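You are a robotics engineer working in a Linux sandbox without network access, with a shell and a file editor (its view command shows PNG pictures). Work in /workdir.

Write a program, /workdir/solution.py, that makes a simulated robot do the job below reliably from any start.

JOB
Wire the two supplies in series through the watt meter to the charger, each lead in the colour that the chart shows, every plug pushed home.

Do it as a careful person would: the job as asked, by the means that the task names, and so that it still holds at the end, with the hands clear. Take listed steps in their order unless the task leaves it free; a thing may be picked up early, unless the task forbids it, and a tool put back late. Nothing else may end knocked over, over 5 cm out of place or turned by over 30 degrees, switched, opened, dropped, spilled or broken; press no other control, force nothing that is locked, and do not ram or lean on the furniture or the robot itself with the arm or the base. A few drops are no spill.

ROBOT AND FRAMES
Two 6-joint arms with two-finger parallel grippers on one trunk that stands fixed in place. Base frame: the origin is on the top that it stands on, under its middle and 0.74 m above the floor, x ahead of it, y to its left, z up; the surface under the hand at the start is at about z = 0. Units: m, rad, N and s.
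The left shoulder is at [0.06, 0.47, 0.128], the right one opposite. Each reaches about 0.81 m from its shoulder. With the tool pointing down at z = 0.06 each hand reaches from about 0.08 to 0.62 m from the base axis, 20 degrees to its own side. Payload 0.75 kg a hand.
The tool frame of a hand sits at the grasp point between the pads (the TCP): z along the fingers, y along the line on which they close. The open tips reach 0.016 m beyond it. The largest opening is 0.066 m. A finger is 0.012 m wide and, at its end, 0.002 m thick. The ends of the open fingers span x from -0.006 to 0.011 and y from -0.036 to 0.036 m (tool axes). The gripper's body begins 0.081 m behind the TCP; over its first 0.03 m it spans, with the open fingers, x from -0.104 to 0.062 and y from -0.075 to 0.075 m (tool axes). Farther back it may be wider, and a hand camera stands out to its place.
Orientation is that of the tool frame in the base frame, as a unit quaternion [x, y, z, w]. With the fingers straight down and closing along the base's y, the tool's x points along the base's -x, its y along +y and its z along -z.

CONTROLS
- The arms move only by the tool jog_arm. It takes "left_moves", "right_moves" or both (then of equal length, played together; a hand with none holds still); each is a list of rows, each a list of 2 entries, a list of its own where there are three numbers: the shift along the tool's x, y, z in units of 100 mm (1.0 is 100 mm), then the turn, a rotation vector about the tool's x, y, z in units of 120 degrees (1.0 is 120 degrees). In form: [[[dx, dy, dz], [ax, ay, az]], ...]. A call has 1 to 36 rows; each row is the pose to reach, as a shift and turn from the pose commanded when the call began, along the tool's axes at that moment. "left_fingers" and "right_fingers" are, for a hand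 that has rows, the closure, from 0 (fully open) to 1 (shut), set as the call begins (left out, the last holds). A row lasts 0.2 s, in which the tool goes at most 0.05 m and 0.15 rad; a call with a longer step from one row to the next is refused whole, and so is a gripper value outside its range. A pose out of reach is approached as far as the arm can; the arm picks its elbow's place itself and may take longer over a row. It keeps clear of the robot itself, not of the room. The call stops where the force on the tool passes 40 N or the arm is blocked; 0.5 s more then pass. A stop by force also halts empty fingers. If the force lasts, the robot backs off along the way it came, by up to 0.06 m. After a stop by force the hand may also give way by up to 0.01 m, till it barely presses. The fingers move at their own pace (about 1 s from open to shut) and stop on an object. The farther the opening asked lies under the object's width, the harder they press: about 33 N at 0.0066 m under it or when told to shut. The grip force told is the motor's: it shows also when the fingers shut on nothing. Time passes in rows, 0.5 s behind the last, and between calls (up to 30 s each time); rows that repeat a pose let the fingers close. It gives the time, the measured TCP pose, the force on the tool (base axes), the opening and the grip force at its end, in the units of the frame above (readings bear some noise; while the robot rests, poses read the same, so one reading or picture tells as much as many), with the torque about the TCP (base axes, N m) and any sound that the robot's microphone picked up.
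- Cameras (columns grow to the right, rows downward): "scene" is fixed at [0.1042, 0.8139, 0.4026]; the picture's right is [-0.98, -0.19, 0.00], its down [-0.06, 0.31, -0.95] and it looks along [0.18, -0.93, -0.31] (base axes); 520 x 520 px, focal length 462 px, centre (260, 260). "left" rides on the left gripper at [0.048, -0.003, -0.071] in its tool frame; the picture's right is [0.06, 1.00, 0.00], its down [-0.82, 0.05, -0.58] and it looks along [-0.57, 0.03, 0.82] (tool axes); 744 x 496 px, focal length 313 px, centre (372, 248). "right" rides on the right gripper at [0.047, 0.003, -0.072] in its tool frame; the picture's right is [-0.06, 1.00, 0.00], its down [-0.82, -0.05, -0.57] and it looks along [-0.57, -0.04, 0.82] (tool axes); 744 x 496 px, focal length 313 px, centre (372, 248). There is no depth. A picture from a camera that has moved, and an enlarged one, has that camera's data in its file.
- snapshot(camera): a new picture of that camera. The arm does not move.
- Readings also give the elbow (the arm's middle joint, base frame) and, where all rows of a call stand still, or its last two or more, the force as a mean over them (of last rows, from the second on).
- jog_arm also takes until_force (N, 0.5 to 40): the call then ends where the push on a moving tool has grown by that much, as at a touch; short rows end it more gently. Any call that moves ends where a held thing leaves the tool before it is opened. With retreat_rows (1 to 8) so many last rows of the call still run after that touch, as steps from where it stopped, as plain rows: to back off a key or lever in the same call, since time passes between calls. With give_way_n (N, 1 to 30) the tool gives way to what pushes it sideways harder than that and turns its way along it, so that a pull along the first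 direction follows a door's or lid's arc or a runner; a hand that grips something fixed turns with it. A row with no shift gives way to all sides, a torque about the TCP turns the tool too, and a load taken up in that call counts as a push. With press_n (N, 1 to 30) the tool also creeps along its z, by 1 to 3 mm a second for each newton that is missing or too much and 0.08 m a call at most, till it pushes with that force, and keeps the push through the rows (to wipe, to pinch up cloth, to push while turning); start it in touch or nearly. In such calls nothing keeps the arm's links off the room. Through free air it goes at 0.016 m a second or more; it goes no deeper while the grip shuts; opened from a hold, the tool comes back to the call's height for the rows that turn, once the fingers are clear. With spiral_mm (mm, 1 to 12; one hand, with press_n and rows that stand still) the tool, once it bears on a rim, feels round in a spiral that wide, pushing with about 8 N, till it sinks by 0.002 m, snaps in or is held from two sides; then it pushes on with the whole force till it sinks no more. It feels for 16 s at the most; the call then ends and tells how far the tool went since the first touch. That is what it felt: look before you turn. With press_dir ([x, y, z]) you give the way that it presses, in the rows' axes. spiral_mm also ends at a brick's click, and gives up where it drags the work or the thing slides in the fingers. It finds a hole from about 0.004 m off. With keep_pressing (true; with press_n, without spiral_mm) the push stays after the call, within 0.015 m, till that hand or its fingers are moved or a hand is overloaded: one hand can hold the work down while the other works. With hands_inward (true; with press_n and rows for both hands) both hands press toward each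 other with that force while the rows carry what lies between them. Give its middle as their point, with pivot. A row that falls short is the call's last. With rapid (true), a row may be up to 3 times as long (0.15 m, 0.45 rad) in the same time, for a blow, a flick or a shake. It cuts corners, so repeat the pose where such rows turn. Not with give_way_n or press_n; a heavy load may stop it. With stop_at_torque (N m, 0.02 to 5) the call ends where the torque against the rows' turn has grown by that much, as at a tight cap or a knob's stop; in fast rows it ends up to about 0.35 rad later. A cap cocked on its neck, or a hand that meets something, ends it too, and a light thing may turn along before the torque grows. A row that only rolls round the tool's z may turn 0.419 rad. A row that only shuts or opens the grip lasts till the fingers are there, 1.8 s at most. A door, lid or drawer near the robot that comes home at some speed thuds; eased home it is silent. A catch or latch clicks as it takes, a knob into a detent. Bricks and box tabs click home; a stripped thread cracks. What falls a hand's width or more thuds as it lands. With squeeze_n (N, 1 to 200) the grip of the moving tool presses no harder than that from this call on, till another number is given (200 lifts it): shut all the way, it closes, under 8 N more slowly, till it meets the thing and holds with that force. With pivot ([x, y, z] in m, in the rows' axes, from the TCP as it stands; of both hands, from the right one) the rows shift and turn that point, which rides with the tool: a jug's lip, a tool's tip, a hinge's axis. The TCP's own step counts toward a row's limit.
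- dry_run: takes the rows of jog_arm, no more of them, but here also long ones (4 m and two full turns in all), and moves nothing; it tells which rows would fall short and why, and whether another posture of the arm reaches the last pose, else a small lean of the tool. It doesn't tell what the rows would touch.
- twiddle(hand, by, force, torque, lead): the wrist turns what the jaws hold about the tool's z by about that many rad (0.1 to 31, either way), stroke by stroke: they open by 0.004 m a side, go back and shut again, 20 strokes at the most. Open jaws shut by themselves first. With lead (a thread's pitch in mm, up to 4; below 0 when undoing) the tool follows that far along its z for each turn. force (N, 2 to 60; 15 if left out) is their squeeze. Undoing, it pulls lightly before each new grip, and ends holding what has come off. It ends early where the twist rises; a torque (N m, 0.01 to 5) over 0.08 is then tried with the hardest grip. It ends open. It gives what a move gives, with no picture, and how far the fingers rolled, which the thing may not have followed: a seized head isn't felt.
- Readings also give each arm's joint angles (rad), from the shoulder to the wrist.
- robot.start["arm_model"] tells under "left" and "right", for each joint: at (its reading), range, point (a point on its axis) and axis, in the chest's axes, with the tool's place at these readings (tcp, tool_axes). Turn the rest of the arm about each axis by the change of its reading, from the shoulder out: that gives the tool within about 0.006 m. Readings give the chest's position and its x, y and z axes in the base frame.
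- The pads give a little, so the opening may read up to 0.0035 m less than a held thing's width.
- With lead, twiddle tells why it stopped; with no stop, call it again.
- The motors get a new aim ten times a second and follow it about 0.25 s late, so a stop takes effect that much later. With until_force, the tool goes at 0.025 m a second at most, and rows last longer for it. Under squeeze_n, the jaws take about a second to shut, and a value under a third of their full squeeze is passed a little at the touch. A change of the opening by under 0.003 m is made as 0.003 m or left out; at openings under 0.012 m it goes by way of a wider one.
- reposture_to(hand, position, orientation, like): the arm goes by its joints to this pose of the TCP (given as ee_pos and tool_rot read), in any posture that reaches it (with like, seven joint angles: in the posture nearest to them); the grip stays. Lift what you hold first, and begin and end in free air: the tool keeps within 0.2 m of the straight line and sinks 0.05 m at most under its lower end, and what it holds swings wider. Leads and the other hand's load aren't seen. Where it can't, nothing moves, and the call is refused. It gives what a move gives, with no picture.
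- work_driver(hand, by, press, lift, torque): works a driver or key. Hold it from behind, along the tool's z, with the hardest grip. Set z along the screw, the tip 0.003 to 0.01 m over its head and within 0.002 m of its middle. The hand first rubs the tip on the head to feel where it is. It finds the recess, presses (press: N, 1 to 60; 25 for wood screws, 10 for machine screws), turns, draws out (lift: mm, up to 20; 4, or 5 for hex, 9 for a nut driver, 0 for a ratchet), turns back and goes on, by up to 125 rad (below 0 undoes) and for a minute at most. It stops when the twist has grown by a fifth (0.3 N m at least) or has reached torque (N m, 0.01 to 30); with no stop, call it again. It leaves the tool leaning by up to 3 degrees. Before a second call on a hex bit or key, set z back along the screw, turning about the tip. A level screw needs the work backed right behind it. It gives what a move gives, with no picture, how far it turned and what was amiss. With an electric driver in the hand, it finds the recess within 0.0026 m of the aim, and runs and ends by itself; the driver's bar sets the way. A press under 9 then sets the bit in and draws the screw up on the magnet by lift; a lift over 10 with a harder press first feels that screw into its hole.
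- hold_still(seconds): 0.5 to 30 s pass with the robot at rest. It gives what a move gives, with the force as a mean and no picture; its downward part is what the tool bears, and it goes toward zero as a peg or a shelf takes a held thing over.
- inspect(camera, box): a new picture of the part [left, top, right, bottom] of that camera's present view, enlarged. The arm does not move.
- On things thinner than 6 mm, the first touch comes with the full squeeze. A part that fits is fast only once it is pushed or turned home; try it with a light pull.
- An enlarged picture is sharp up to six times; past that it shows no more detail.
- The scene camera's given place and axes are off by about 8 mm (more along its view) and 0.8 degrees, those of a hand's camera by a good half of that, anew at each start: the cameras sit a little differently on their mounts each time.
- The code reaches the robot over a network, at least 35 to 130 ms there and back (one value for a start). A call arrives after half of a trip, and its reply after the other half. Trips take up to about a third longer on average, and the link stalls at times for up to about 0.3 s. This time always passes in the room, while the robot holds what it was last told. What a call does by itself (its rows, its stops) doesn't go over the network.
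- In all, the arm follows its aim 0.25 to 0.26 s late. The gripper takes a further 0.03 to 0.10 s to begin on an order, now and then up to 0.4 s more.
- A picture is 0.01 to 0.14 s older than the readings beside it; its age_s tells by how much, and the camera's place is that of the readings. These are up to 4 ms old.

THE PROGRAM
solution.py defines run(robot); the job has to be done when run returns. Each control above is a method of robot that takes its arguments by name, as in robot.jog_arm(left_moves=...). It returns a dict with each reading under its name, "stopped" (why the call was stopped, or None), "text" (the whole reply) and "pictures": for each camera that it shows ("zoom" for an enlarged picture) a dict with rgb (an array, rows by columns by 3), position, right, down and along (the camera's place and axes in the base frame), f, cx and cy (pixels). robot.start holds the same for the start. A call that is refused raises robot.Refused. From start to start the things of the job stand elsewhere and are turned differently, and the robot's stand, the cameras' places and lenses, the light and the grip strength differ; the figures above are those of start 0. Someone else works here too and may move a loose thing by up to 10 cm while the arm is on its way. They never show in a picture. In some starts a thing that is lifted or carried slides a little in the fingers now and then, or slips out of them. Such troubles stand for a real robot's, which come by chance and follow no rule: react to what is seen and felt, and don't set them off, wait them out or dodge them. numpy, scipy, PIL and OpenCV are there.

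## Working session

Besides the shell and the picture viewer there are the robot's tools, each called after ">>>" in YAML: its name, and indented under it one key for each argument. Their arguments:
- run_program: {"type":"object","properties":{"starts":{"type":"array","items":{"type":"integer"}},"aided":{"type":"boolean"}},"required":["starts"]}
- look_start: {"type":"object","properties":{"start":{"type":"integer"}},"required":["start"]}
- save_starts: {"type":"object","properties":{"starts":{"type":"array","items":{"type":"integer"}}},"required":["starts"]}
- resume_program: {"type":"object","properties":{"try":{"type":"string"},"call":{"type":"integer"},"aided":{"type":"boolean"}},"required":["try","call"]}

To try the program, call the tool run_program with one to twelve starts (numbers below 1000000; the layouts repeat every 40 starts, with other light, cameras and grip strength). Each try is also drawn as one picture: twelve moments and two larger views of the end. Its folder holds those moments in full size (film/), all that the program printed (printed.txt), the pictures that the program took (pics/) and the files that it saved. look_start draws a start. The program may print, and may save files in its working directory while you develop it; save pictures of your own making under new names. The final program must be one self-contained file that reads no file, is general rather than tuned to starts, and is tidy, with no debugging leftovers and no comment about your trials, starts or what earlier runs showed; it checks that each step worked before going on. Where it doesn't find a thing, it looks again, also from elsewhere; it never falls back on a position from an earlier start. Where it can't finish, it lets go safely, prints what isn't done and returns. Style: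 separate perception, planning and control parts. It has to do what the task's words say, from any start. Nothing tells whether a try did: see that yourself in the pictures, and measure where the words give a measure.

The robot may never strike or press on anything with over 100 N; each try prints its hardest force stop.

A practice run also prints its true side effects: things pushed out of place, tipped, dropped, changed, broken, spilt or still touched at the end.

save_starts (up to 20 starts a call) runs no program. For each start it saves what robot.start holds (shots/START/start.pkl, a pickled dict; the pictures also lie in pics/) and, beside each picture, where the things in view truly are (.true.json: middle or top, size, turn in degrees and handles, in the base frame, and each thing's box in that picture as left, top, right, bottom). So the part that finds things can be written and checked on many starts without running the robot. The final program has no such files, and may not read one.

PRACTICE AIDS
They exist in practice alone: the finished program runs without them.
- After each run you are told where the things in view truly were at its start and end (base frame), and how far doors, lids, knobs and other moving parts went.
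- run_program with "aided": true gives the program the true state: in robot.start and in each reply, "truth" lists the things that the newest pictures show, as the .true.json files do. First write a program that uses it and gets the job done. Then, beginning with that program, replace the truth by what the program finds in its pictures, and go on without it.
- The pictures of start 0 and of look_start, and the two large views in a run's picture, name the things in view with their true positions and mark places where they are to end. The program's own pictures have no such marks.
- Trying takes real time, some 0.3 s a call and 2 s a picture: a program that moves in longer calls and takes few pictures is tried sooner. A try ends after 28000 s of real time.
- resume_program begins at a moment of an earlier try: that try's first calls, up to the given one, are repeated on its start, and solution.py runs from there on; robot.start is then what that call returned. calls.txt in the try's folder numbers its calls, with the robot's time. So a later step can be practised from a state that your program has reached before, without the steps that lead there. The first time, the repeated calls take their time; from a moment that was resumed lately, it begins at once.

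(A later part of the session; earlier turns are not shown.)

>>> run_program:
  starts: [265,273,274,276,277,278,279,241,270,245,261,266]
  aided: true

```text
start 265: the program ran to its end; ended at 1063 s after 516 calls; force stops 0; side effects: none; picture: runs/035_start265/film.png
truly, at the start (base frame, m): yellow lead middle [0.186, 0.196, 0.003]; yellow banana plug middle [0.294, 0.2, 0.007], turned -104.0 degrees; yellow banana plug middle [0.275, 0.141, 0.007], turned -105.0 degrees; black lead middle [0.198, 0.284, 0.003]; black banana plug middle [0.3, 0.311, 0.007], turned -91.0 degrees; black banana plug middle [0.3, 0.249, 0.007], turned -93.0 degrees; red lead middle [0.199, -0.111, 0.003]; red banana plug middle [0.304, -0.095, 0.007], turned -98.0 degrees; red banana plug middle [0.295, -0.156, 0.007], turned -98.0 degrees; black lead middle [0.189, -0.003, 0.003]; black banana plug middle [0.293, 0.02, 0.007], turned -95.0 degrees; black banana plug middle [0.288, -0.042, 0.007], turned -95.0 degrees; red lead middle [0.142, -0.23, 0.003]; red banana plug middle [0.247, -0.216, 0.007], turned -99.0 degrees; red banana plug middle [0.237, -0.278, 0.007], turned -99.0 degrees; charging rig middle [0.455, 0.027, 0.043], turned -90.0 degrees
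truly, at the end (base frame, m): yellow lead middle [0.26, 0.223, 0.022]; yellow banana plug middle [0.359, 0.25, 0.042], turned -90.0 degrees; yellow banana plug middle [0.359, 0.195, 0.042], turned -90.0 degrees; black lead middle [0.269, 0.191, 0.028]; black banana plug middle [0.359, 0.29, 0.042], turned -90.0 degrees; black banana plug middle [0.358, 0.091, 0.042], turned -91.0 degrees; red lead middle [0.258, 0.105, 0.027]; red banana plug middle [0.358, 0.155, 0.042], turned -90.0 degrees; red banana plug middle [0.357, 0.051, 0.042], turned -91.0 degrees; black lead middle [0.259, -0.062, 0.024]; black banana plug middle [0.357, -0.001, 0.042], turned -90.0 degrees; black banana plug middle [0.356, -0.125, 0.042], turned -91.0 degrees; red lead middle [0.258, -0.102, 0.025]; red banana plug middle [0.357, -0.041, 0.042], turned -90.0 degrees; red banana plug middle [0.356, -0.165, 0.042], turned -91.0 degrees
Setback: the left arm was stopped.
result True
filled 10 steps 11 retries 0 again 0 setbacks 1

start 273: the program ran to its end; ended at 1228 s after 589 calls; force stops 0; side effects: none; picture: runs/035_start273/film.png
truly, at the start (base frame, m): yellow lead middle [0.168, 0.139, 0.004]; yellow banana plug middle [0.259, 0.192, 0.007], turned -76.0 degrees; yellow banana plug middle [0.274, 0.14, 0.007], turned -75.0 degrees; black lead middle [0.174, 0.313, 0.003]; black banana plug middle [0.277, 0.337, 0.007], turned -94.0 degrees; black banana plug middle [0.273, 0.275, 0.007], turned -94.0 degrees; red lead middle [0.192, -0.174, 0.003]; red banana plug middle [0.26, -0.092, 0.007], turned -57.0 degrees; red banana plug middle [0.294, -0.144, 0.007], turned -57.0 degrees; black lead middle [0.198, 0.054, 0.003]; black banana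 plug middle [0.302, 0.037, 0.007], turned -117.0 degrees; black banana plug middle [0.277, -0.02, 0.007], turned -115.0 degrees; red lead middle [0.223, -0.304, 0.003]; red banana plug middle [0.321, -0.263, 0.007], turned -84.0 degrees; red banana plug middle [0.327, -0.325, 0.007], turned -84.0 degrees; charging rig middle [0.467, 0.023, 0.043], turned -90.0 degrees
truly, at the end (base frame, m): yellow lead middle [0.269, 0.217, 0.026]; yellow banana plug middle [0.37, 0.245, 0.042], turned -90.0 degrees; yellow banana plug middle [0.369, 0.19, 0.042], turned -90.0 degrees; black lead middle [0.284, 0.184, 0.027]; black banana plug middle [0.37, 0.285, 0.042], turned -90.0 degrees; black banana plug middle [0.369, 0.086, 0.042], turned -90.0 degrees; red lead middle [0.27, 0.098, 0.024]; red banana plug middle [0.369, 0.15, 0.042], turned -90.0 degrees; red banana plug middle [0.37, 0.046, 0.042], turned -90.0 degrees; black lead middle [0.271, -0.068, 0.023]; black banana plug middle [0.37, -0.006, 0.042], turned -90.0 degrees; black banana plug middle [0.369, -0.13, 0.042], turned -90.0 degrees; red lead middle [0.271, -0.108, 0.025]; red banana plug middle [0.37, -0.046, 0.042], turned -90.0 degrees; red banana plug middle [0.369, -0.17, 0.042], turned -90.0 degrees
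result True
filled 10 steps 14 retries 0 again 0 setbacks 0

start 274: the program ran to its end; ended at 1247 s after 593 calls; force stops 0; side effects: none; picture: runs/035_start274/film.png
truly, at the start (base frame, m): yellow lead middle [0.126, 0.145, 0.003]; yellow banana plug middle [0.232, 0.143, 0.007], turned -108.0 degrees; yellow banana plug middle [0.213, 0.084, 0.007], turned -108.0 degrees; black lead middle [0.181, 0.256, 0.003]; black banana plug middle [0.286, 0.269, 0.007], turned -100.0 degrees; black banana plug middle [0.275, 0.208, 0.007], turned -100.0 degrees; red lead middle [0.173, -0.065, 0.003]; red banana plug middle [0.275, -0.037, 0.007], turned -92.0 degrees; red banana plug middle [0.273, -0.099, 0.007], turned -92.0 degrees; black lead middle [0.213, 0.117, 0.005]; black banana plug middle [0.317, 0.112, 0.007], turned -110.0 degrees; black banana plug middle [0.296, 0.054, 0.007], turned -110.0 degrees; red lead middle [0.198, -0.226, 0.003]; red banana plug middle [0.299, -0.194, 0.007], turned -89.0 degrees; red banana plug middle [0.3, -0.256, 0.007], turned -89.0 degrees; charging rig middle [0.467, 0.073, 0.043], turned -90.0 degrees
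truly, at the end (base frame, m): yellow lead middle [0.269, 0.268, 0.025]; yellow banana plug middle [0.37, 0.295, 0.042], turned -90.0 degrees; yellow banana plug middle [0.369, 0.24, 0.042], turned -90.0 degrees; black lead middle [0.28, 0.236, 0.025]; black banana plug middle [0.37, 0.335, 0.042], turned -89.0 degrees; black banana plug middle [0.369, 0.136, 0.042], turned -91.0 degrees; red lead middle [0.271, 0.148, 0.024]; red banana plug middle [0.37, 0.2, 0.042], turned -90.0 degrees; red banana plug middle [0.37, 0.096, 0.042], turned -90.0 degrees; black lead middle [0.273, -0.017, 0.025]; black banana plug middle [0.37, 0.044, 0.042], turned -90.0 degrees; black banana plug middle [0.37, -0.08, 0.042], turned -90.0 degrees; red lead middle [0.271, -0.058, 0.027]; red banana plug middle [0.37, 0.004, 0.042], turned -90.0 degrees; red banana plug middle [0.37, -0.12, 0.042], turned -90.0 degrees
result True
filled 10 steps 13 retries 0 again 0 setbacks 0

start 276: the program ran to its end; ended at 1543 s after 716 calls; force stops 0; side effects: none; picture: runs/035_start276/film.png
truly, at the start (base frame, m): yellow lead middle [0.188, 0.125, 0.003]; yellow banana plug middle [0.286, 0.165, 0.007], turned -85.0 degrees; yellow banana plug middle [0.292, 0.103, 0.007], turned -85.0 degrees; black lead middle [0.184, 0.25, 0.003]; black banana plug middle [0.286, 0.279, 0.007], turned -91.0 degrees; black banana plug middle [0.285, 0.217, 0.007], turned -91.0 degrees; red lead middle [0.185, -0.038, 0.004]; red banana plug middle [0.285, -0.063, 0.007], turned -122.0 degrees; red banana plug middle [0.263, -0.111, 0.007], turned -117.0 degrees; black lead middle [0.213, 0.02, 0.004]; black banana plug middle [0.315, 0.051, 0.007], turned -90.0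 degrees; black banana plug middle [0.315, -0.011, 0.007], turned -90.0 degrees; red lead middle [0.15, -0.262, 0.003]; red banana plug middle [0.243, -0.212, 0.007], turned -79.0 degrees; red banana plug middle [0.256, -0.273, 0.007], turned -79.0 degrees; charging rig middle [0.451, 0.023, 0.043], turned -90.0 degrees
truly, at the end (base frame, m): yellow lead middle [0.254, 0.217, 0.022]; yellow banana plug middle [0.352, 0.245, 0.042], turned -90.0 degrees; yellow banana plug middle [0.353, 0.19, 0.042], turned -90.0 degrees; black lead middle [0.276, 0.161, 0.032]; black banana plug middle [0.353, 0.285, 0.042], turned -90.0 degrees; black banana plug middle [0.353, 0.086, 0.042], turned -90.0 degrees; red lead middle [0.272, 0.058, 0.032]; red banana plug middle [0.353, 0.15, 0.042], turned -90.0 degrees; red banana plug middle [0.353, 0.046, 0.042], turned -90.0 degrees; black lead middle [0.263, -0.057, 0.035]; black banana plug middle [0.353, -0.006, 0.042], turned -90.0 degrees; black banana plug middle [0.353, -0.13, 0.042], turned -90.0 degrees; red lead middle [0.255, -0.108, 0.024]; red banana plug middle [0.353, -0.046, 0.042], turned -90.0 degrees; red banana plug middle [0.353, -0.17, 0.042], turned -90.0 degrees
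Setback: the lead snagged.
Setback: the lead snagged.
Setback: the lead slipped out of the hand.
Setback: the plug doesn't lie as it was mapped.
Setback: the plug doesn't lie as it was mapped.
Setback: the plug doesn't lie as it was mapped.
result True
filled 10 steps 21 retries 0 again 0 setbacks 6

start 277: the program ran to its end; ended at 1081 s after 510 calls; force stops 0; side effects: none; picture: runs/035_start277/film.png
truly, at the start (base frame, m): yellow lead middle [0.224, 0.146, 0.003]; yellow banana plug middle [0.322, 0.189, 0.007], turned -83.0 degrees; yellow banana plug middle [0.329, 0.128, 0.007], turned -83.0 degrees; black lead middle [0.171, 0.261, 0.003]; black banana plug middle [0.258, 0.322, 0.007], turned -72.0 degrees; black banana plug middle [0.277, 0.263, 0.007], turned -72.0 degrees; red lead middle [0.211, -0.082, 0.003]; red banana plug middle [0.317, -0.069, 0.007], turned -100.0 degrees; red banana plug middle [0.306, -0.13, 0.007], turned -100.0 degrees; black lead middle [0.223, 0.014, 0.003]; black banana plug middle [0.32, 0.057, 0.007], turned -83.0 degrees; black banana plug middle [0.328, -0.004, 0.007], turned -83.0 degrees; red lead middle [0.175, -0.278, 0.003]; red banana plug middle [0.267, -0.224, 0.007], turned -77.0 degrees; red banana plug middle [0.281, -0.285, 0.007], turned -77.0 degrees; charging rig middle [0.462, 0.044, 0.043], turned -90.0 degrees
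truly, at the end (base frame, m): yellow lead middle [0.263, 0.238, 0.022]; yellow banana plug middle [0.362, 0.266, 0.042], turned -90.0 degrees; yellow banana plug middle [0.362, 0.211, 0.042], turned -90.0 degrees; black lead middle [0.273, 0.206, 0.028]; black banana plug middle [0.363, 0.306, 0.042], turned -89.0 degrees; black banana plug middle [0.364, 0.107, 0.042], turned -90.0 degrees; red lead middle [0.264, 0.119, 0.027]; red banana plug middle [0.363, 0.171, 0.042], turned -90.0 degrees; red banana plug middle [0.364, 0.067, 0.042], turned -90.0 degrees; black lead middle [0.266, -0.047, 0.026]; black banana plug middle [0.364, 0.015, 0.042], turned -90.0 degrees; black banana plug middle [0.365, -0.109, 0.042], turned -90.0 degrees; red lead middle [0.267, -0.087, 0.024]; red banana plug middle [0.364, -0.025, 0.042], turned -89.0 degrees; red banana plug middle [0.365, -0.149, 0.042], turned -90.0 degrees
result True
filled 10 steps 10 retries 0 again 0 setbacks 0

start 278: the program ran to its end; ended at 1298 s after 619 calls; force stops 0; side effects: none; picture: runs/035_start278/film.png
truly, at the start (base frame, m): yellow lead middle [0.207, 0.172, 0.003]; yellow banana plug middle [0.311, 0.193, 0.007], turned -96.0 degrees; yellow banana plug middle [0.305, 0.131, 0.007], turned -96.0 degrees; black lead middle [0.187, 0.315, 0.003]; black banana plug middle [0.288, 0.347, 0.007], turned -90.0 degrees; black banana plug middle [0.289, 0.285, 0.007], turned -90.0 degrees; red lead middle [0.164, -0.135, 0.003]; red banana plug middle [0.241, -0.062, 0.007], turned -63.0 degrees; red banana plug middle [0.269, -0.117, 0.007], turned -63.0 degrees; black lead middle [0.203, 0.049, 0.003]; black banana plug middle [0.301, 0.091, 0.007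], turned -84.0 degrees; black banana plug middle [0.307, 0.029, 0.007], turned -84.0 degrees; red lead middle [0.209, -0.267, 0.003]; red banana plug middle [0.301, -0.214, 0.007], turned -77.0 degrees; red banana plug middle [0.315, -0.275, 0.007], turned -77.0 degrees; charging rig middle [0.454, 0.013, 0.043], turned -91.0 degrees
truly, at the end (base frame, m): yellow lead middle [0.261, 0.213, 0.027]; yellow banana plug middle [0.361, 0.238, 0.042], turned -91.0 degrees; yellow banana plug middle [0.36, 0.182, 0.042], turned -91.0 degrees; black lead middle [0.27, 0.179, 0.03]; black banana plug middle [0.362, 0.277, 0.042], turned -91.0 degrees; black banana plug middle [0.358, 0.079, 0.042], turned -92.0 degrees; red lead middle [0.263, 0.073, 0.034]; red banana plug middle [0.359, 0.142, 0.042], turned -91.0 degrees; red banana plug middle [0.357, 0.039, 0.042], turned -91.0 degrees; black lead middle [0.256, -0.074, 0.029]; black banana plug middle [0.356, -0.014, 0.042], turned -91.0 degrees; black banana plug middle [0.353, -0.137, 0.042], turned -92.0 degrees; red lead middle [0.256, -0.113, 0.024]; red banana plug middle [0.355, -0.054, 0.042], turned -91.0 degrees; red banana plug middle [0.353, -0.177, 0.042], turned -91.0 degrees
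Setback: the lead snagged.
Setback: the plug has turned too far in the fingers.
result True
filled 10 steps 15 retries 0 again 0 setbacks 2

start 279: the program ran to its end; ended at 1514 s after 717 calls; force stops 1, the hardest at 43 N; side effects: none; picture: runs/035_start279/film.png
truly, at the start (base frame, m): yellow lead middle [0.183, 0.087, 0.004]; yellow banana plug middle [0.251, 0.168, 0.007], turned -56.0 degrees; yellow banana plug middle [0.282, 0.125, 0.007], turned -54.0 degrees; black lead middle [0.197, 0.295, 0.003]; black banana plug middle [0.303, 0.29, 0.007], turned -110.0 degrees; black banana plug middle [0.282, 0.232, 0.007], turned -110.0 degrees; red lead middle [0.177, -0.097, 0.003]; red banana plug middle [0.272, -0.049, 0.007], turned -80.0 degrees; red banana plug middle [0.283, -0.111, 0.007], turned -80.0 degrees; black lead middle [0.187, 0.043, 0.004]; black banana plug middle [0.292, 0.05, 0.007], turned -100.0 degrees; black banana plug middle [0.281, 0.003, 0.007], turned -98.0 degrees; red lead middle [0.184, -0.221, 0.003]; red banana plug middle [0.29, -0.213, 0.007], turned -103.0 degrees; red banana plug middle [0.276, -0.273, 0.007], turned -103.0 degrees; charging rig middle [0.446, 0.011, 0.043], turned -90.0 degrees
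truly, at the end (base frame, m): yellow lead middle [0.272, 0.132, 0.021]; yellow banana plug middle [0.336, 0.219, 0.042], turned -88.0 degrees; yellow banana plug middle [0.338, 0.164, 0.042], turned -89.0 degrees; black lead middle [0.25, 0.155, 0.021]; black banana plug middle [0.334, 0.259, 0.042], turned -88.0 degrees; black banana plug middle [0.341, 0.06, 0.042], turned -89.0 degrees; red lead middle [0.244, 0.064, 0.021]; red banana plug middle [0.339, 0.124, 0.042], turned -88.0 degrees; red banana plug middle [0.342, 0.02, 0.042], turned -88.0 degrees; black lead middle [0.248, -0.098, 0.022]; black banana plug middle [0.344, -0.032, 0.042], turned -89.0 degrees; black banana plug middle [0.347, -0.156, 0.042], turned -88.0 degrees; red lead middle [0.25, -0.136, 0.022]; red banana plug middle [0.345, -0.072, 0.042], turned -88.0 degrees; red banana plug middle [0.349, -0.196, 0.042], turned -88.0 degrees
Setback: the fingers didn't shut on the plug alone.
Setback: the fingers didn't shut on the plug alone.
Setback: the left arm was stopped.
Setback: the lead snagged.
Setback: the lead snagged.
Setback: the lead snagged.
Setback: no loose plug is in sight and within reach.
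result True
filled 10 steps 21 retries 0 again 0 setbacks 7

start 241: the program ran to its end; ended at 2203 s after 999 calls; force stops 0; side effects: none; picture: runs/035_start241/film.png
truly, at the start (base frame, m): yellow lead middle [0.136, 0.07, 0.003]; yellow banana plug middle [0.241, 0.089, 0.007], turned -97.0 degrees; yellow banana plug middle [0.233, 0.027, 0.007], turned -97.0 degrees; black lead middle [0.219, 0.189, 0.003]; black banana plug middle [0.323, 0.213, 0.007], turned -94.0 degrees; black banana plug middle [0.319, 0.151, 0.007], turned -94.0 degrees; red lead middle [0.16, -0.095, 0.005]; red banana plug middle [0.253, -0.077, 0.008], turned 109.0 degrees; red banana plug middle [0.237, -0.154, 0.007], turned 45.0 degrees; black lead middle [0.204, 0.007, 0.004]; black banana plug middle [0.305, 0.021, 0.007], turned -94.0 degrees; black banana plug middle [0.301, -0.041, 0.007], turned -94.0 degrees; red lead middle [0.189, -0.204, 0.003]; red banana plug middle [0.295, -0.203, 0.007], turned -107.0 degrees; red banana plug middle [0.278, -0.263, 0.007], turned -106.0 degrees; charging rig middle [0.455, 0.042, 0.043], turned -90.0 degrees
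truly, at the end (base frame, m): yellow lead middle [0.303, 0.174, 0.039]; yellow banana plug middle [0.357, 0.264, 0.042], turned -89.0 degrees; yellow banana plug middle [0.357, 0.21, 0.042], turned -90.0 degrees; black lead middle [0.292, 0.174, 0.042]; black banana plug middle [0.357, 0.305, 0.042], turned -90.0 degrees; black banana plug middle [0.357, 0.106, 0.042], turned -90.0 degrees; red lead middle [0.28, 0.097, 0.042]; red banana plug middle [0.357, 0.17, 0.042], turned 90.0 degrees; red banana plug middle [0.357, 0.066, 0.042], turned 89.0 degrees; black lead middle [0.261, -0.046, 0.026]; black banana plug middle [0.357, 0.014, 0.042], turned -90.0 degrees; black banana plug middle [0.356, -0.11, 0.042], turned -90.0 degrees; red lead middle [0.259, -0.093, 0.022]; red banana plug middle [0.357, -0.026, 0.042], turned -90.0 degrees; red banana plug middle [0.356, -0.15, 0.042], turned -90.0 degrees
Setback: the lead snagged.
Setback: the lead snagged.
Setback: the lead snagged.
Setback: the lead slipped out of the hand.
Setback: the lead slipped out of the hand.
Setback: the lead slipped out of the hand.
Setback: the lead slipped out of the hand.
Setback: the lead slipped out of the hand.
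Setback: the lead slipped out of the hand.
Setback: the lead slipped out of the hand.
Setback: the lead slipped out of the hand.
Setback: the lead slipped out of the hand.
Setback: the lead slipped out of the hand.
Setback: the lead slipped out of the hand.
Setback: the lead slipped out of the hand.
Setback: the lead slipped out of the hand.
Setback: the lead slipped out of the hand.
Setback: the lead slipped out of the hand.
Setback: the lead snagged.
Setback: the lead snagged.
Setback: the lead snagged.
result False
filled 10 steps 33 retries 0 again 0 setbacks 21

start 270: the program ran to its end; ended at 1146 s after 538 calls; force stops 0; side effects: none; picture: runs/035_start270/film.png
truly, at the start (base frame, m): yellow lead middle [0.138, 0.206, 0.004]; yellow banana plug middle [0.234, 0.143, 0.007], turned -136.0 degrees; yellow banana plug middle [0.182, 0.121, 0.007], turned -129.0 degrees; black lead middle [0.125, 0.213, 0.006]; black banana plug middle [0.179, 0.299, 0.007], turned -54.0 degrees; black banana plug middle [0.24, 0.239, 0.007], turned -67.0 degrees; red lead middle [0.153, -0.092, 0.003]; red banana plug middle [0.255, -0.061, 0.007], turned -90.0 degrees; red banana plug middle [0.254, -0.123, 0.007], turned -90.0 degrees; black lead middle [0.117, 0.028, 0.003]; black banana plug middle [0.216, 0.067, 0.007], turned -86.0 degrees; black banana plug middle [0.221, 0.005, 0.007], turned -86.0 degrees; red lead middle [0.156, -0.191, 0.003]; red banana plug middle [0.257, -0.159, 0.007], turned -89.0 degrees; red banana plug middle [0.258, -0.221, 0.007], turned -89.0 degrees; charging rig middle [0.412, 0.037, 0.043], turned -90.0 degrees
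truly, at the end (base frame, m): yellow lead middle [0.225, 0.222, 0.03]; yellow banana plug middle [0.315, 0.26, 0.042], turned 90.0 degrees; yellow banana plug middle [0.315, 0.206, 0.042], turned 89.0 degrees; black lead middle [0.225, 0.202, 0.027]; black banana plug middle [0.315, 0.3, 0.042], turned -90.0 degrees; black banana plug middle [0.314, 0.102, 0.042], turned -91.0 degrees; red lead middle [0.214, 0.115, 0.028]; red banana plug middle [0.315, 0.165, 0.042], turned -90.0 degrees; red banana plug middle [0.314, 0.062, 0.042], turned -91.0 degrees; black lead middle [0.215, -0.052, 0.024]; black banana plug middle [0.314, 0.009, 0.042], turned -90.0 degrees; black banana plug middle [0.313, -0.114, 0.042], turned -91.0 degrees; red lead middle [0.214, -0.092, 0.026]; red banana plug middle [0.313, -0.031, 0.042], turned -90.0 degrees; red banana plug middle [0.312, -0.155, 0.042], turned -90.0 degrees
result True
filled 10 steps 11 retries 0 again 0 setbacks 0

start 245: the program ran to its end; ended at 1173 s after 562 calls; force stops 0; side effects: none; picture: runs/035_start245/film.png
truly, at the start (base frame, m): yellow lead middle [0.204, 0.304, 0.006]; yellow banana plug middle [0.282, 0.236, 0.007], turned -148.0 degrees; yellow banana plug middle [0.239, 0.203, 0.007], turned -145.0 degrees; black lead middle [0.208, 0.308, 0.028]; black banana plug middle [0.278, 0.379, 0.007], turned -55.0 degrees; black banana plug middle [0.312, 0.317, 0.009], turned 6.0 degrees; red lead middle [0.176, -0.011, 0.003]; red banana plug middle [0.283, -0.003, 0.007], turned -103.0 degrees; red banana plug middle [0.268, -0.063, 0.007], turned -103.0 degrees; black lead middle [0.17, 0.083, 0.003]; black banana plug middle [0.263, 0.132, 0.007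], turned -78.0 degrees; black banana plug middle [0.276, 0.072, 0.007], turned -79.0 degrees; red lead middle [0.319, -0.243, 0.003]; red banana plug middle [0.425, -0.227, 0.007], turned -98.0 degrees; red banana plug middle [0.416, -0.288, 0.007], turned -98.0 degrees; charging rig middle [0.451, 0.112, 0.043], turned -90.0 degrees
truly, at the end (base frame, m): yellow lead middle [0.254, 0.308, 0.026]; yellow banana plug middle [0.354, 0.335, 0.042], turned -90.0 degrees; yellow banana plug middle [0.353, 0.28, 0.042], turned -90.0 degrees; black lead middle [0.265, 0.274, 0.028]; black banana plug middle [0.354, 0.176, 0.042], turned -93.0 degrees; red lead middle [0.253, 0.189, 0.03]; red banana plug middle [0.353, 0.24, 0.042], turned -90.0 degrees; red banana plug middle [0.354, 0.136, 0.042], turned -90.0 degrees; black lead middle [0.256, 0.022, 0.024]; black banana plug middle [0.354, 0.084, 0.042], turned -90.0 degrees; black banana plug middle [0.354, -0.04, 0.042], turned -90.0 degrees; red lead middle [0.255, -0.019, 0.025]; red banana plug middle [0.353, 0.044, 0.042], turned -90.0 degrees; red banana plug middle [0.354, -0.08, 0.042], turned -90.0 degrees
result True
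filled 10 steps 12 retries 0 again 0 setbacks 0

start 261: the program ran to its end; ended at 1218 s after 586 calls; force stops 2, the hardest at 55 N; side effects: none; picture: runs/035_start261/film.png
truly, at the start (base frame, m): yellow lead middle [0.197, 0.168, 0.003]; yellow banana plug middle [0.272, 0.243, 0.007], turned -62.0 degrees; yellow banana plug middle [0.301, 0.188, 0.007], turned -62.0 degrees; black lead middle [0.323, 0.358, 0.003]; black banana plug middle [0.405, 0.426, 0.007], turned -67.0 degrees; black banana plug middle [0.429, 0.369, 0.007], turned -67.0 degrees; red lead middle [0.216, 0.064, 0.003]; red banana plug middle [0.331, 0.066, 0.007], turned -102.0 degrees; red banana plug middle [0.296, 0.004, 0.007], turned -106.0 degrees; black lead middle [0.213, 0.07, 0.006]; black banana plug middle [0.314, 0.101, 0.007], turned -90.0 degrees; black banana plug middle [0.315, 0.041, 0.007], turned -88.0 degrees; red lead middle [0.195, -0.203, 0.003]; red banana plug middle [0.293, -0.162, 0.007], turned -84.0 degrees; red banana plug middle [0.299, -0.223, 0.007], turned -84.0 degrees; charging rig middle [0.457, 0.032, 0.043], turned -89.0 degrees
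truly, at the end (base frame, m): yellow lead middle [0.258, 0.225, 0.023]; yellow banana plug middle [0.356, 0.253, 0.042], turned -89.0 degrees; yellow banana plug middle [0.357, 0.198, 0.042], turned -89.0 degrees; black lead middle [0.267, 0.192, 0.027]; black banana plug middle [0.356, 0.293, 0.042], turned -89.0 degrees; black banana plug middle [0.358, 0.094, 0.042], turned -89.0 degrees; red lead middle [0.26, 0.104, 0.023]; red banana plug middle [0.357, 0.158, 0.042], turned -89.0 degrees; red banana plug middle [0.359, 0.054, 0.042], turned -89.0 degrees; black lead middle [0.262, -0.061, 0.025]; black banana plug middle [0.36, 0.002, 0.042], turned -89.0 degrees; black banana plug middle [0.361, -0.122, 0.042], turned -89.0 degrees; red lead middle [0.264, -0.101, 0.023]; red banana plug middle [0.361, -0.038, 0.042], turned -89.0 degrees; red banana plug middle [0.362, -0.162, 0.042], turned -89.0 degrees
Setback: the fingers didn't shut on the plug alone.
Setback: the left arm was stopped.
Setback: the left arm was stopped.
result True
filled 10 steps 16 retries 0 again 0 setbacks 3

start 266: the program ran to its end; ended at 1246 s after 601 calls; force stops 0; side effects: none; picture: runs/035_start266/film.png
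truly, at the start (base frame, m): yellow lead middle [0.14, 0.128, 0.004]; yellow banana plug middle [0.244, 0.151, 0.007], turned -94.0 degrees; yellow banana plug middle [0.238, 0.085, 0.007], turned -97.0 degrees; black lead middle [0.119, 0.235, 0.003]; black banana plug middle [0.217, 0.278, 0.007], turned -83.0 degrees; black banana plug middle [0.224, 0.216, 0.007], turned -83.0 degrees; red lead middle [0.192, -0.102, 0.003]; red banana plug middle [0.299, -0.096, 0.007], turned -104.0 degrees; red banana plug middle [0.284, -0.156, 0.007], turned -104.0 degrees; black lead middle [0.22, 0.091, 0.003]; black banana plug middle [0.323, 0.117, 0.007], turned -93.0 degrees; black banana plug middle [0.319, 0.055, 0.007], turned -93.0 degrees; red lead middle [0.129, -0.217, 0.003]; red banana plug middle [0.233, -0.193, 0.007], turned -94.0 degrees; red banana plug middle [0.228, -0.254, 0.007], turned -94.0 degrees; charging rig middle [0.458, 0.033, 0.043], turned -91.0 degrees
truly, at the end (base frame, m): yellow lead middle [0.263, 0.229, 0.022]; yellow banana plug middle [0.363, 0.256, 0.042], turned -91.0 degrees; yellow banana plug middle [0.362, 0.201, 0.042], turned -91.0 degrees; black lead middle [0.274, 0.2, 0.028]; black banana plug middle [0.363, 0.296, 0.042], turned -90.0 degrees; black banana plug middle [0.36, 0.097, 0.042], turned -91.0 degrees; red lead middle [0.261, 0.111, 0.027]; red banana plug middle [0.361, 0.161, 0.042], turned -91.0 degrees; red banana plug middle [0.36, 0.057, 0.042], turned -91.0 degrees; black lead middle [0.261, -0.055, 0.024]; black banana plug middle [0.359, 0.005, 0.042], turned -90.0 degrees; black banana plug middle [0.358, -0.119, 0.042], turned -91.0 degrees; red lead middle [0.26, -0.096, 0.025]; red banana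 plug middle [0.359, -0.035, 0.042], turned -90.0 degrees; red banana plug middle [0.357, -0.159, 0.042], turned -91.0 degrees
result True
filled 10 steps 15 retries 0 again 0 setbacks 0
```

```bash
cd /workdir && grep -E "STEP|SETBACK|failed|snag|bench|opening" runs/035_start241/notes.txt | cut -c1-170 | tail -130
```

```text
508 cable opening 0.0009
513 snag [1.0 13.0 -2.0] [224.1 -0.7 40.9]
514 SETBACK the lead snagged 
523 bench True b1.26
523 STEP left black [274.0 187.0] 92 drag[245.  59.][  -0. -120.] cost -0.07 [0, 0, 0, 0, 20]
527 cable opening 0
530 cable opening 0
533 cable opening 0.0009
538 snag [2.0 10.0 0.0] [260.9 -31.2 38.7]
539 SETBACK the lead snagged 
548 bench True b1.28
548 STEP right black [290.5 171.5] 82 drag[244.  -1.][  -0. -120.] cost -1.86 [0, 0, 0, 0, 20]
552 cable opening 0
555 cable opening 0
558 cable opening 0.0009
563 snag [4.0 17.0 -1.0] [241.8 -74.3 53.0]
564 SETBACK the lead snagged 
573 bench True b1.30
573 STEP left black [285.0 160.0] 88 drag[247.  35.][ -60. -104.] cost 2.53 [0, 0, 0, 0, 20]
577 cable opening 0
580 cable opening 0
583 cable opening 0
584 SETBACK the lead slipped out of the hand 
593 bench True b1.21
593 STEP left black [290.0 158.5] 80 drag[247.  47.][ -60. -104.] cost 3.36 [0, 0, 0, 0, 20]
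597 cable opening 0
600 cable opening 0
603 cable opening 0
604 SETBACK the lead slipped out of the hand 
613 bench True b1.26
613 STEP left black [288.5 155.0] 83 drag[251.  51.][  -0. -120.] cost 0.23 [0, 0, 0, 0, 20]
617 cable opening 0
620 cable opening 0
623 cable opening 0
624 SETBACK the lead slipped out of the hand 
633 bench True b1.24
633 STEP left black [289.0 153.5] 84 drag[248.  51.][  -0. -120.] cost 1.62 [0, 0, 0, 0, 20]
637 cable opening 0
640 cable opening 0
643 cable opening 0
644 SETBACK the lead slipped out of the hand 
653 bench True b1.19
653 STEP left black [289.5 153.5] 80 drag[250.  62.][  -0. -120.] cost 4.99 [0, 0, 0, 0, 20]
657 cable opening 0
660 cable opening 0
663 cable opening 0
664 SETBACK the lead slipped out of the hand 
673 bench True b1.06
673 STEP left black [292.0 155.5] 80 drag[249.  54.][  -0. -120.] cost 3.88 [0, 0, 0, 0, 20]
677 cable opening 0
680 cable opening 0
683 cable opening 0
684 SETBACK the lead slipped out of the hand 
693 bench True b1.11
693 STEP left black [290.0 153.5] 78 drag[241.  33.][ -0. -95.] cost 4.74 [0, 0, 0, 0, 20]
697 cable opening 0
700 cable opening 0
703 cable opening 0
704 SETBACK the lead slipped out of the hand 
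713 bench True b1.11
713 STEP left black [290.0 152.5] 78 drag[246.  52.][  -0. -120.] cost 5.59 [0, 0, 0, 0, 20]
717 cable opening 0
720 cable opening 0
723 cable opening 0
724 SETBACK the lead slipped out of the hand 
733 bench True b1.19
733 STEP left black [288.0 149.0] 80 drag[246.  58.][  -0. -120.] cost 8.12 [0, 0, 0, 0, 20]
738 cable opening 0
741 cable opening 0
744 cable opening 0
745 SETBACK the lead slipped out of the hand 
754 bench True b1.19
754 STEP left black [288.0 150.0] 78 drag[240.  29.][ -0. -95.] cost 5.27 [0, 0, 0, 0, 20]
758 cable opening 0
761 cable opening 0
764 cable opening 0
765 SETBACK the lead slipped out of the hand 
774 bench True b1.21
774 STEP left black [288.0 151.0] 78 drag[243.  50.][  -0. -120.] cost 6.65 [0, 0, 0, 0, 20]
778 cable opening 0
781 cable opening 0
784 cable opening 0
785 SETBACK the lead slipped out of the hand 
794 bench True b1.15
794 STEP left black [288.0 147.5] 77 drag[240.  38.][ -0. -95.] cost 7.01 [0, 0, 0, 0, 20]
798 cable opening 0
801 cable opening 0
804 cable opening 0
805 SETBACK the lead slipped out of the hand 
814 bench True b1.15
814 STEP left black [288.0 149.5] 75 drag[239.  40.][ -0. -95.] cost 10.13 [0, 0, 0, 0, 20]
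818 cable opening 0
821 cable opening 0
824 cable opening 0
825 SETBACK the lead slipped out of the hand 
834 bench True b1.21
834 STEP left black [287.0 148.0] 77 drag[242.  48.][ -0. -95.] cost 10.36 [0, 0, 0, 0, 20]
838 cable opening 0
841 cable opening 0
844 cable opening 0
845 SETBACK the lead slipped out of the hand 
854 bench True b1.26
854 STEP left black [287.0 148.0] 78 drag[240.  48.][  -0. -120.] cost 10.63 [0, 0, 0, 0, 20]
858 cable opening 0
861 cable opening 0
864 cable opening 0
865 SETBACK the lead slipped out of the hand 
874 bench True b1.28
874 STEP left black [285.5 148.5] 84 meter out - cost 10.57 [19, 15, -12, 0, 21]
880 opening 0.0119
885 snag [4.0 7.0 -1.0] [301.0 82.6 75.3]
886 failed the lead snagged
888 SETBACK the lead snagged 
901 bench True b0.89
901 STEP right black [282.5 134.5] 63 drag[211.  -5.][ 35. -61.] cost 13.08 [0, 0, 0, 0, 20]
905 cable opening 0.0006
918 bench True b0.96
918 STEP left black [269.0 122.5] 67 meter out - cost 0.29 [25, 27, -12, 0, 21]
924 opening 0.0119
925 snag [3.0 6.0 -0.0] [270.2 94.6 28.3]
926 SETBACK the lead snagged 
935 bench True b1.29
935 STEP left black [262.5 122.0] 75 meter out - cost -2.81 [25, 15, 0, 12, 28]
941 opening 0.0119
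945 snag [4.0 4.0 -4.0] [286.1 88.5 73.5]
946 failed the lead snagged
947 SETBACK the lead snagged 
960 bench True b1.10
960 STEP left black [233.5 126.0] 88 meter out - cost 1.57 [15, 27, -12, 0, 21]
966 opening 0.0119
```

```bash
cd /workdir && grep -E "state|gap" runs/035_start245/notes.txt | tail -22; cat mp.py pm.py
```

```text
546 gap charger + red ((0.79), (-0.1))
546 state charger + True None
550 gap supply 1 - black ((0.59), (-0.2))
550 gap supply 1 + yellow ((1.0), (0.2))
550 state supply 1 - True None
550 state supply 1 + True None
552 gap supply 2 - yellow ((1.0), (1.3))
552 gap supply 2 + red ((0.82), (1.0))
552 state supply 2 - True None
552 state supply 2 + True None
554 gap meter in - black ((0.73), (-0.2))
554 gap meter in + red ((0.73), (-0.3))
554 state meter in - True None
554 state meter in + True None
556 gap meter out - black ((0.69), (-0.6))
556 gap meter out + red ((0.81), (0.8))
556 state meter out - True None
556 state meter out + True None
560 gap charger - black ((0.54), (-0.5))
560 gap charger + red ((0.8), (-0.5))
560 state charger - True None
560 state charger + True None
"""python3 mp.py RUN n1 n2 ... : maps (both halves) stacked two to a row"""
import cv2,glob,sys,numpy as np
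run=glob.glob('runs/'+sys.argv[1])[0]; ims=[]
for n in sys.argv[2:]:
    a=cv2.imread(run+'/map%03d.png'%int(n))[60:440]; l,r=a[:,:680],a[:,680:]
    im=np.hstack([l[:,60:500],r[:,180:620]]); cv2.putText(im,n,(5,25),0,.8,(0,0,0),2); cv2.line(im,(440,0),(440,20),(0,0,0)); ims.append(im)
if len(ims)%2: ims.append(ims[0]*0)
cv2.imwrite('tmp/a.png',np.vstack([np.hstack(ims[k:k+2]) for k in range(0,len(ims),2)]))
"""python3 pm.py RUN cols width n... : montage of saved pictures"""
import glob,sys,cv2,numpy as np
run=glob.glob('runs/'+sys.argv[1])[0]; cols=int(sys.argv[2]); W=int(sys.argv[3]); ims=[]
for n in sys.argv[4:]:
    im=cv2.imread(glob.glob(run+'/pics/%03d_*.png'%int(n))[0])[::-1,::-1]
    H=int(W*0.72); s=min(W/im.shape[1],H/im.shape[0]); im=cv2.resize(im,None,fx=s,fy=s,interpolation=cv2.INTER_AREA)
    c=np.zeros((H,W,3),'u1'); c[:im.shape[0],:im.shape[1]]=im[:H,:W]; cv2.putText(c,n,(4,20),0,.7,(0,255,255),2); ims.append(c)
while len(ims)%cols: ims.append(ims[0]*0)
cv2.imwrite('tmp/a.png',np.vstack([np.hstack(ims[i:i+cols]) for i in range(0,len(ims),cols)]))
```

View /workdir/runs/035_start245/film.png

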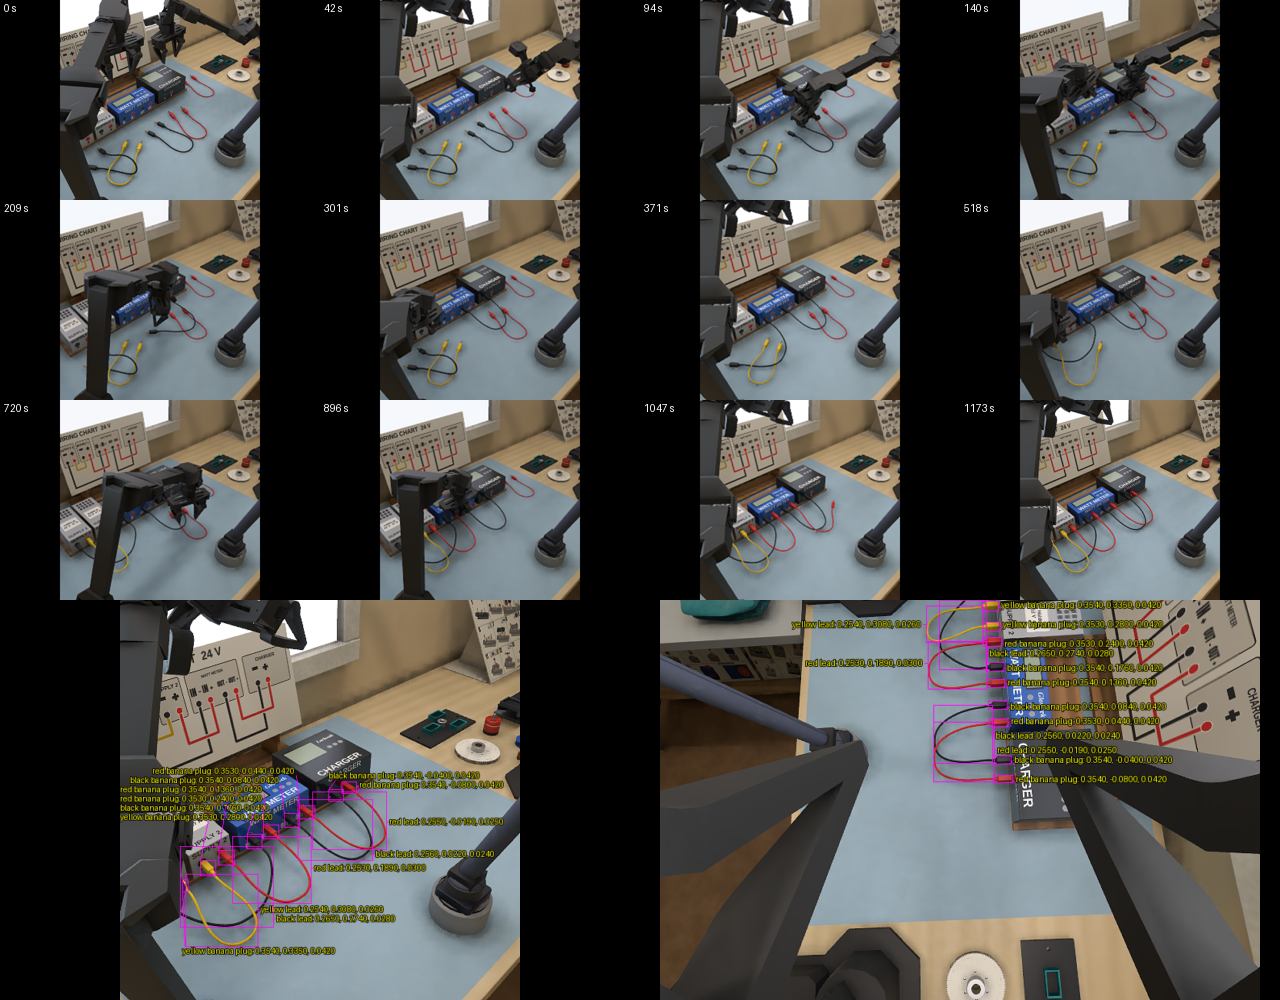

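```bash
cd /workdir && grep -E "STEP|SETBACK|failed|snag" runs/035_start241/notes.txt | cut -c1-170 | head -22; ls runs/035_start241/map* | xargs -n1 basename | tr '\n' ' '
```

```text
42 STEP left black [327.0 210.0] -2 supply 1 - cost 0.06 [22, 15, 0, 0, 28]
87 STEP left black [310.0 161.0] -39 meter in - cost -5.94 [22, 15, 0, 0, 28]
129 STEP left yellow [235.5 87.0] -5 supply 1 + cost 1.53 [22, 15, 0, 0, 28]
183 STEP left yellow [218.0 35.0] -85 supply 2 - cost -4.23 [22, 15, 0, 0, 28]
228 STEP left red [253.0 -76.0] 20 supply 2 + cost 2.27 [25, 15, 0, 0, 28]
283 STEP left red [242.0 92.5] -107 meter in + cost -5.85 [22, 15, 0, 0, 28]
327 STEP right red [288.5 -204.0] -17 meter out + cost 0.04 [22, 15, 0, 0, 28]
374 STEP right red [256.0 -182.5] -58 charger + cost -5.91 [22, 15, 0, 0, 28]
424 STEP left black [237.5 208.0] 65 drag[230. 160.][-35. -61.] cost 4.87 [0, 0, 0, 0, 20]
441 STEP right black [236.5 24.5] -70 charger - cost 0.04 [22, 15, 0, 0, 28]
498 STEP left black [319.5 179.5] 55 drag[259.  68.][ -60. -104.] cost 2.26 [0, 0, 0, 0, 20]
513 snag [1.0 13.0 -2.0] [224.1 -0.7 40.9]
514 SETBACK the lead snagged 
523 STEP left black [274.0 187.0] 92 drag[245.  59.][  -0. -120.] cost -0.07 [0, 0, 0, 0, 20]
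538 snag [2.0 10.0 0.0] [260.9 -31.2 38.7]
539 SETBACK the lead snagged 
548 STEP right black [290.5 171.5] 82 drag[244.  -1.][  -0. -120.] cost -1.86 [0, 0, 0, 0, 20]
563 snag [4.0 17.0 -1.0] [241.8 -74.3 53.0]
564 SETBACK the lead snagged 
573 STEP left black [285.0 160.0] 88 drag[247.  35.][ -60. -104.] cost 2.53 [0, 0, 0, 0, 20]
584 SETBACK the lead slipped out of the hand 
593 STEP left black [290.0 158.5] 80 drag[247.  47.][ -60. -104.] cost 3.36 [0, 0, 0, 0, 20]
map042.png map087.png map129.png map183.png map228.png map283.png map327.png map374.png map424.png map441.png map498.png map523.png map548.png map573.png map593.png map613.png map633.png map653.png map673.png map693.png map713.png map733.png map754.png map774.png map794.png map814.png map834.png map854.png map874.png map901.png map918.png map935.png map960.png 
```

```bash
cd /workdir && python3 mp.py 035_start241 42 129 183 228 283 327 424 498 523 573
```

```text
(no output)
```

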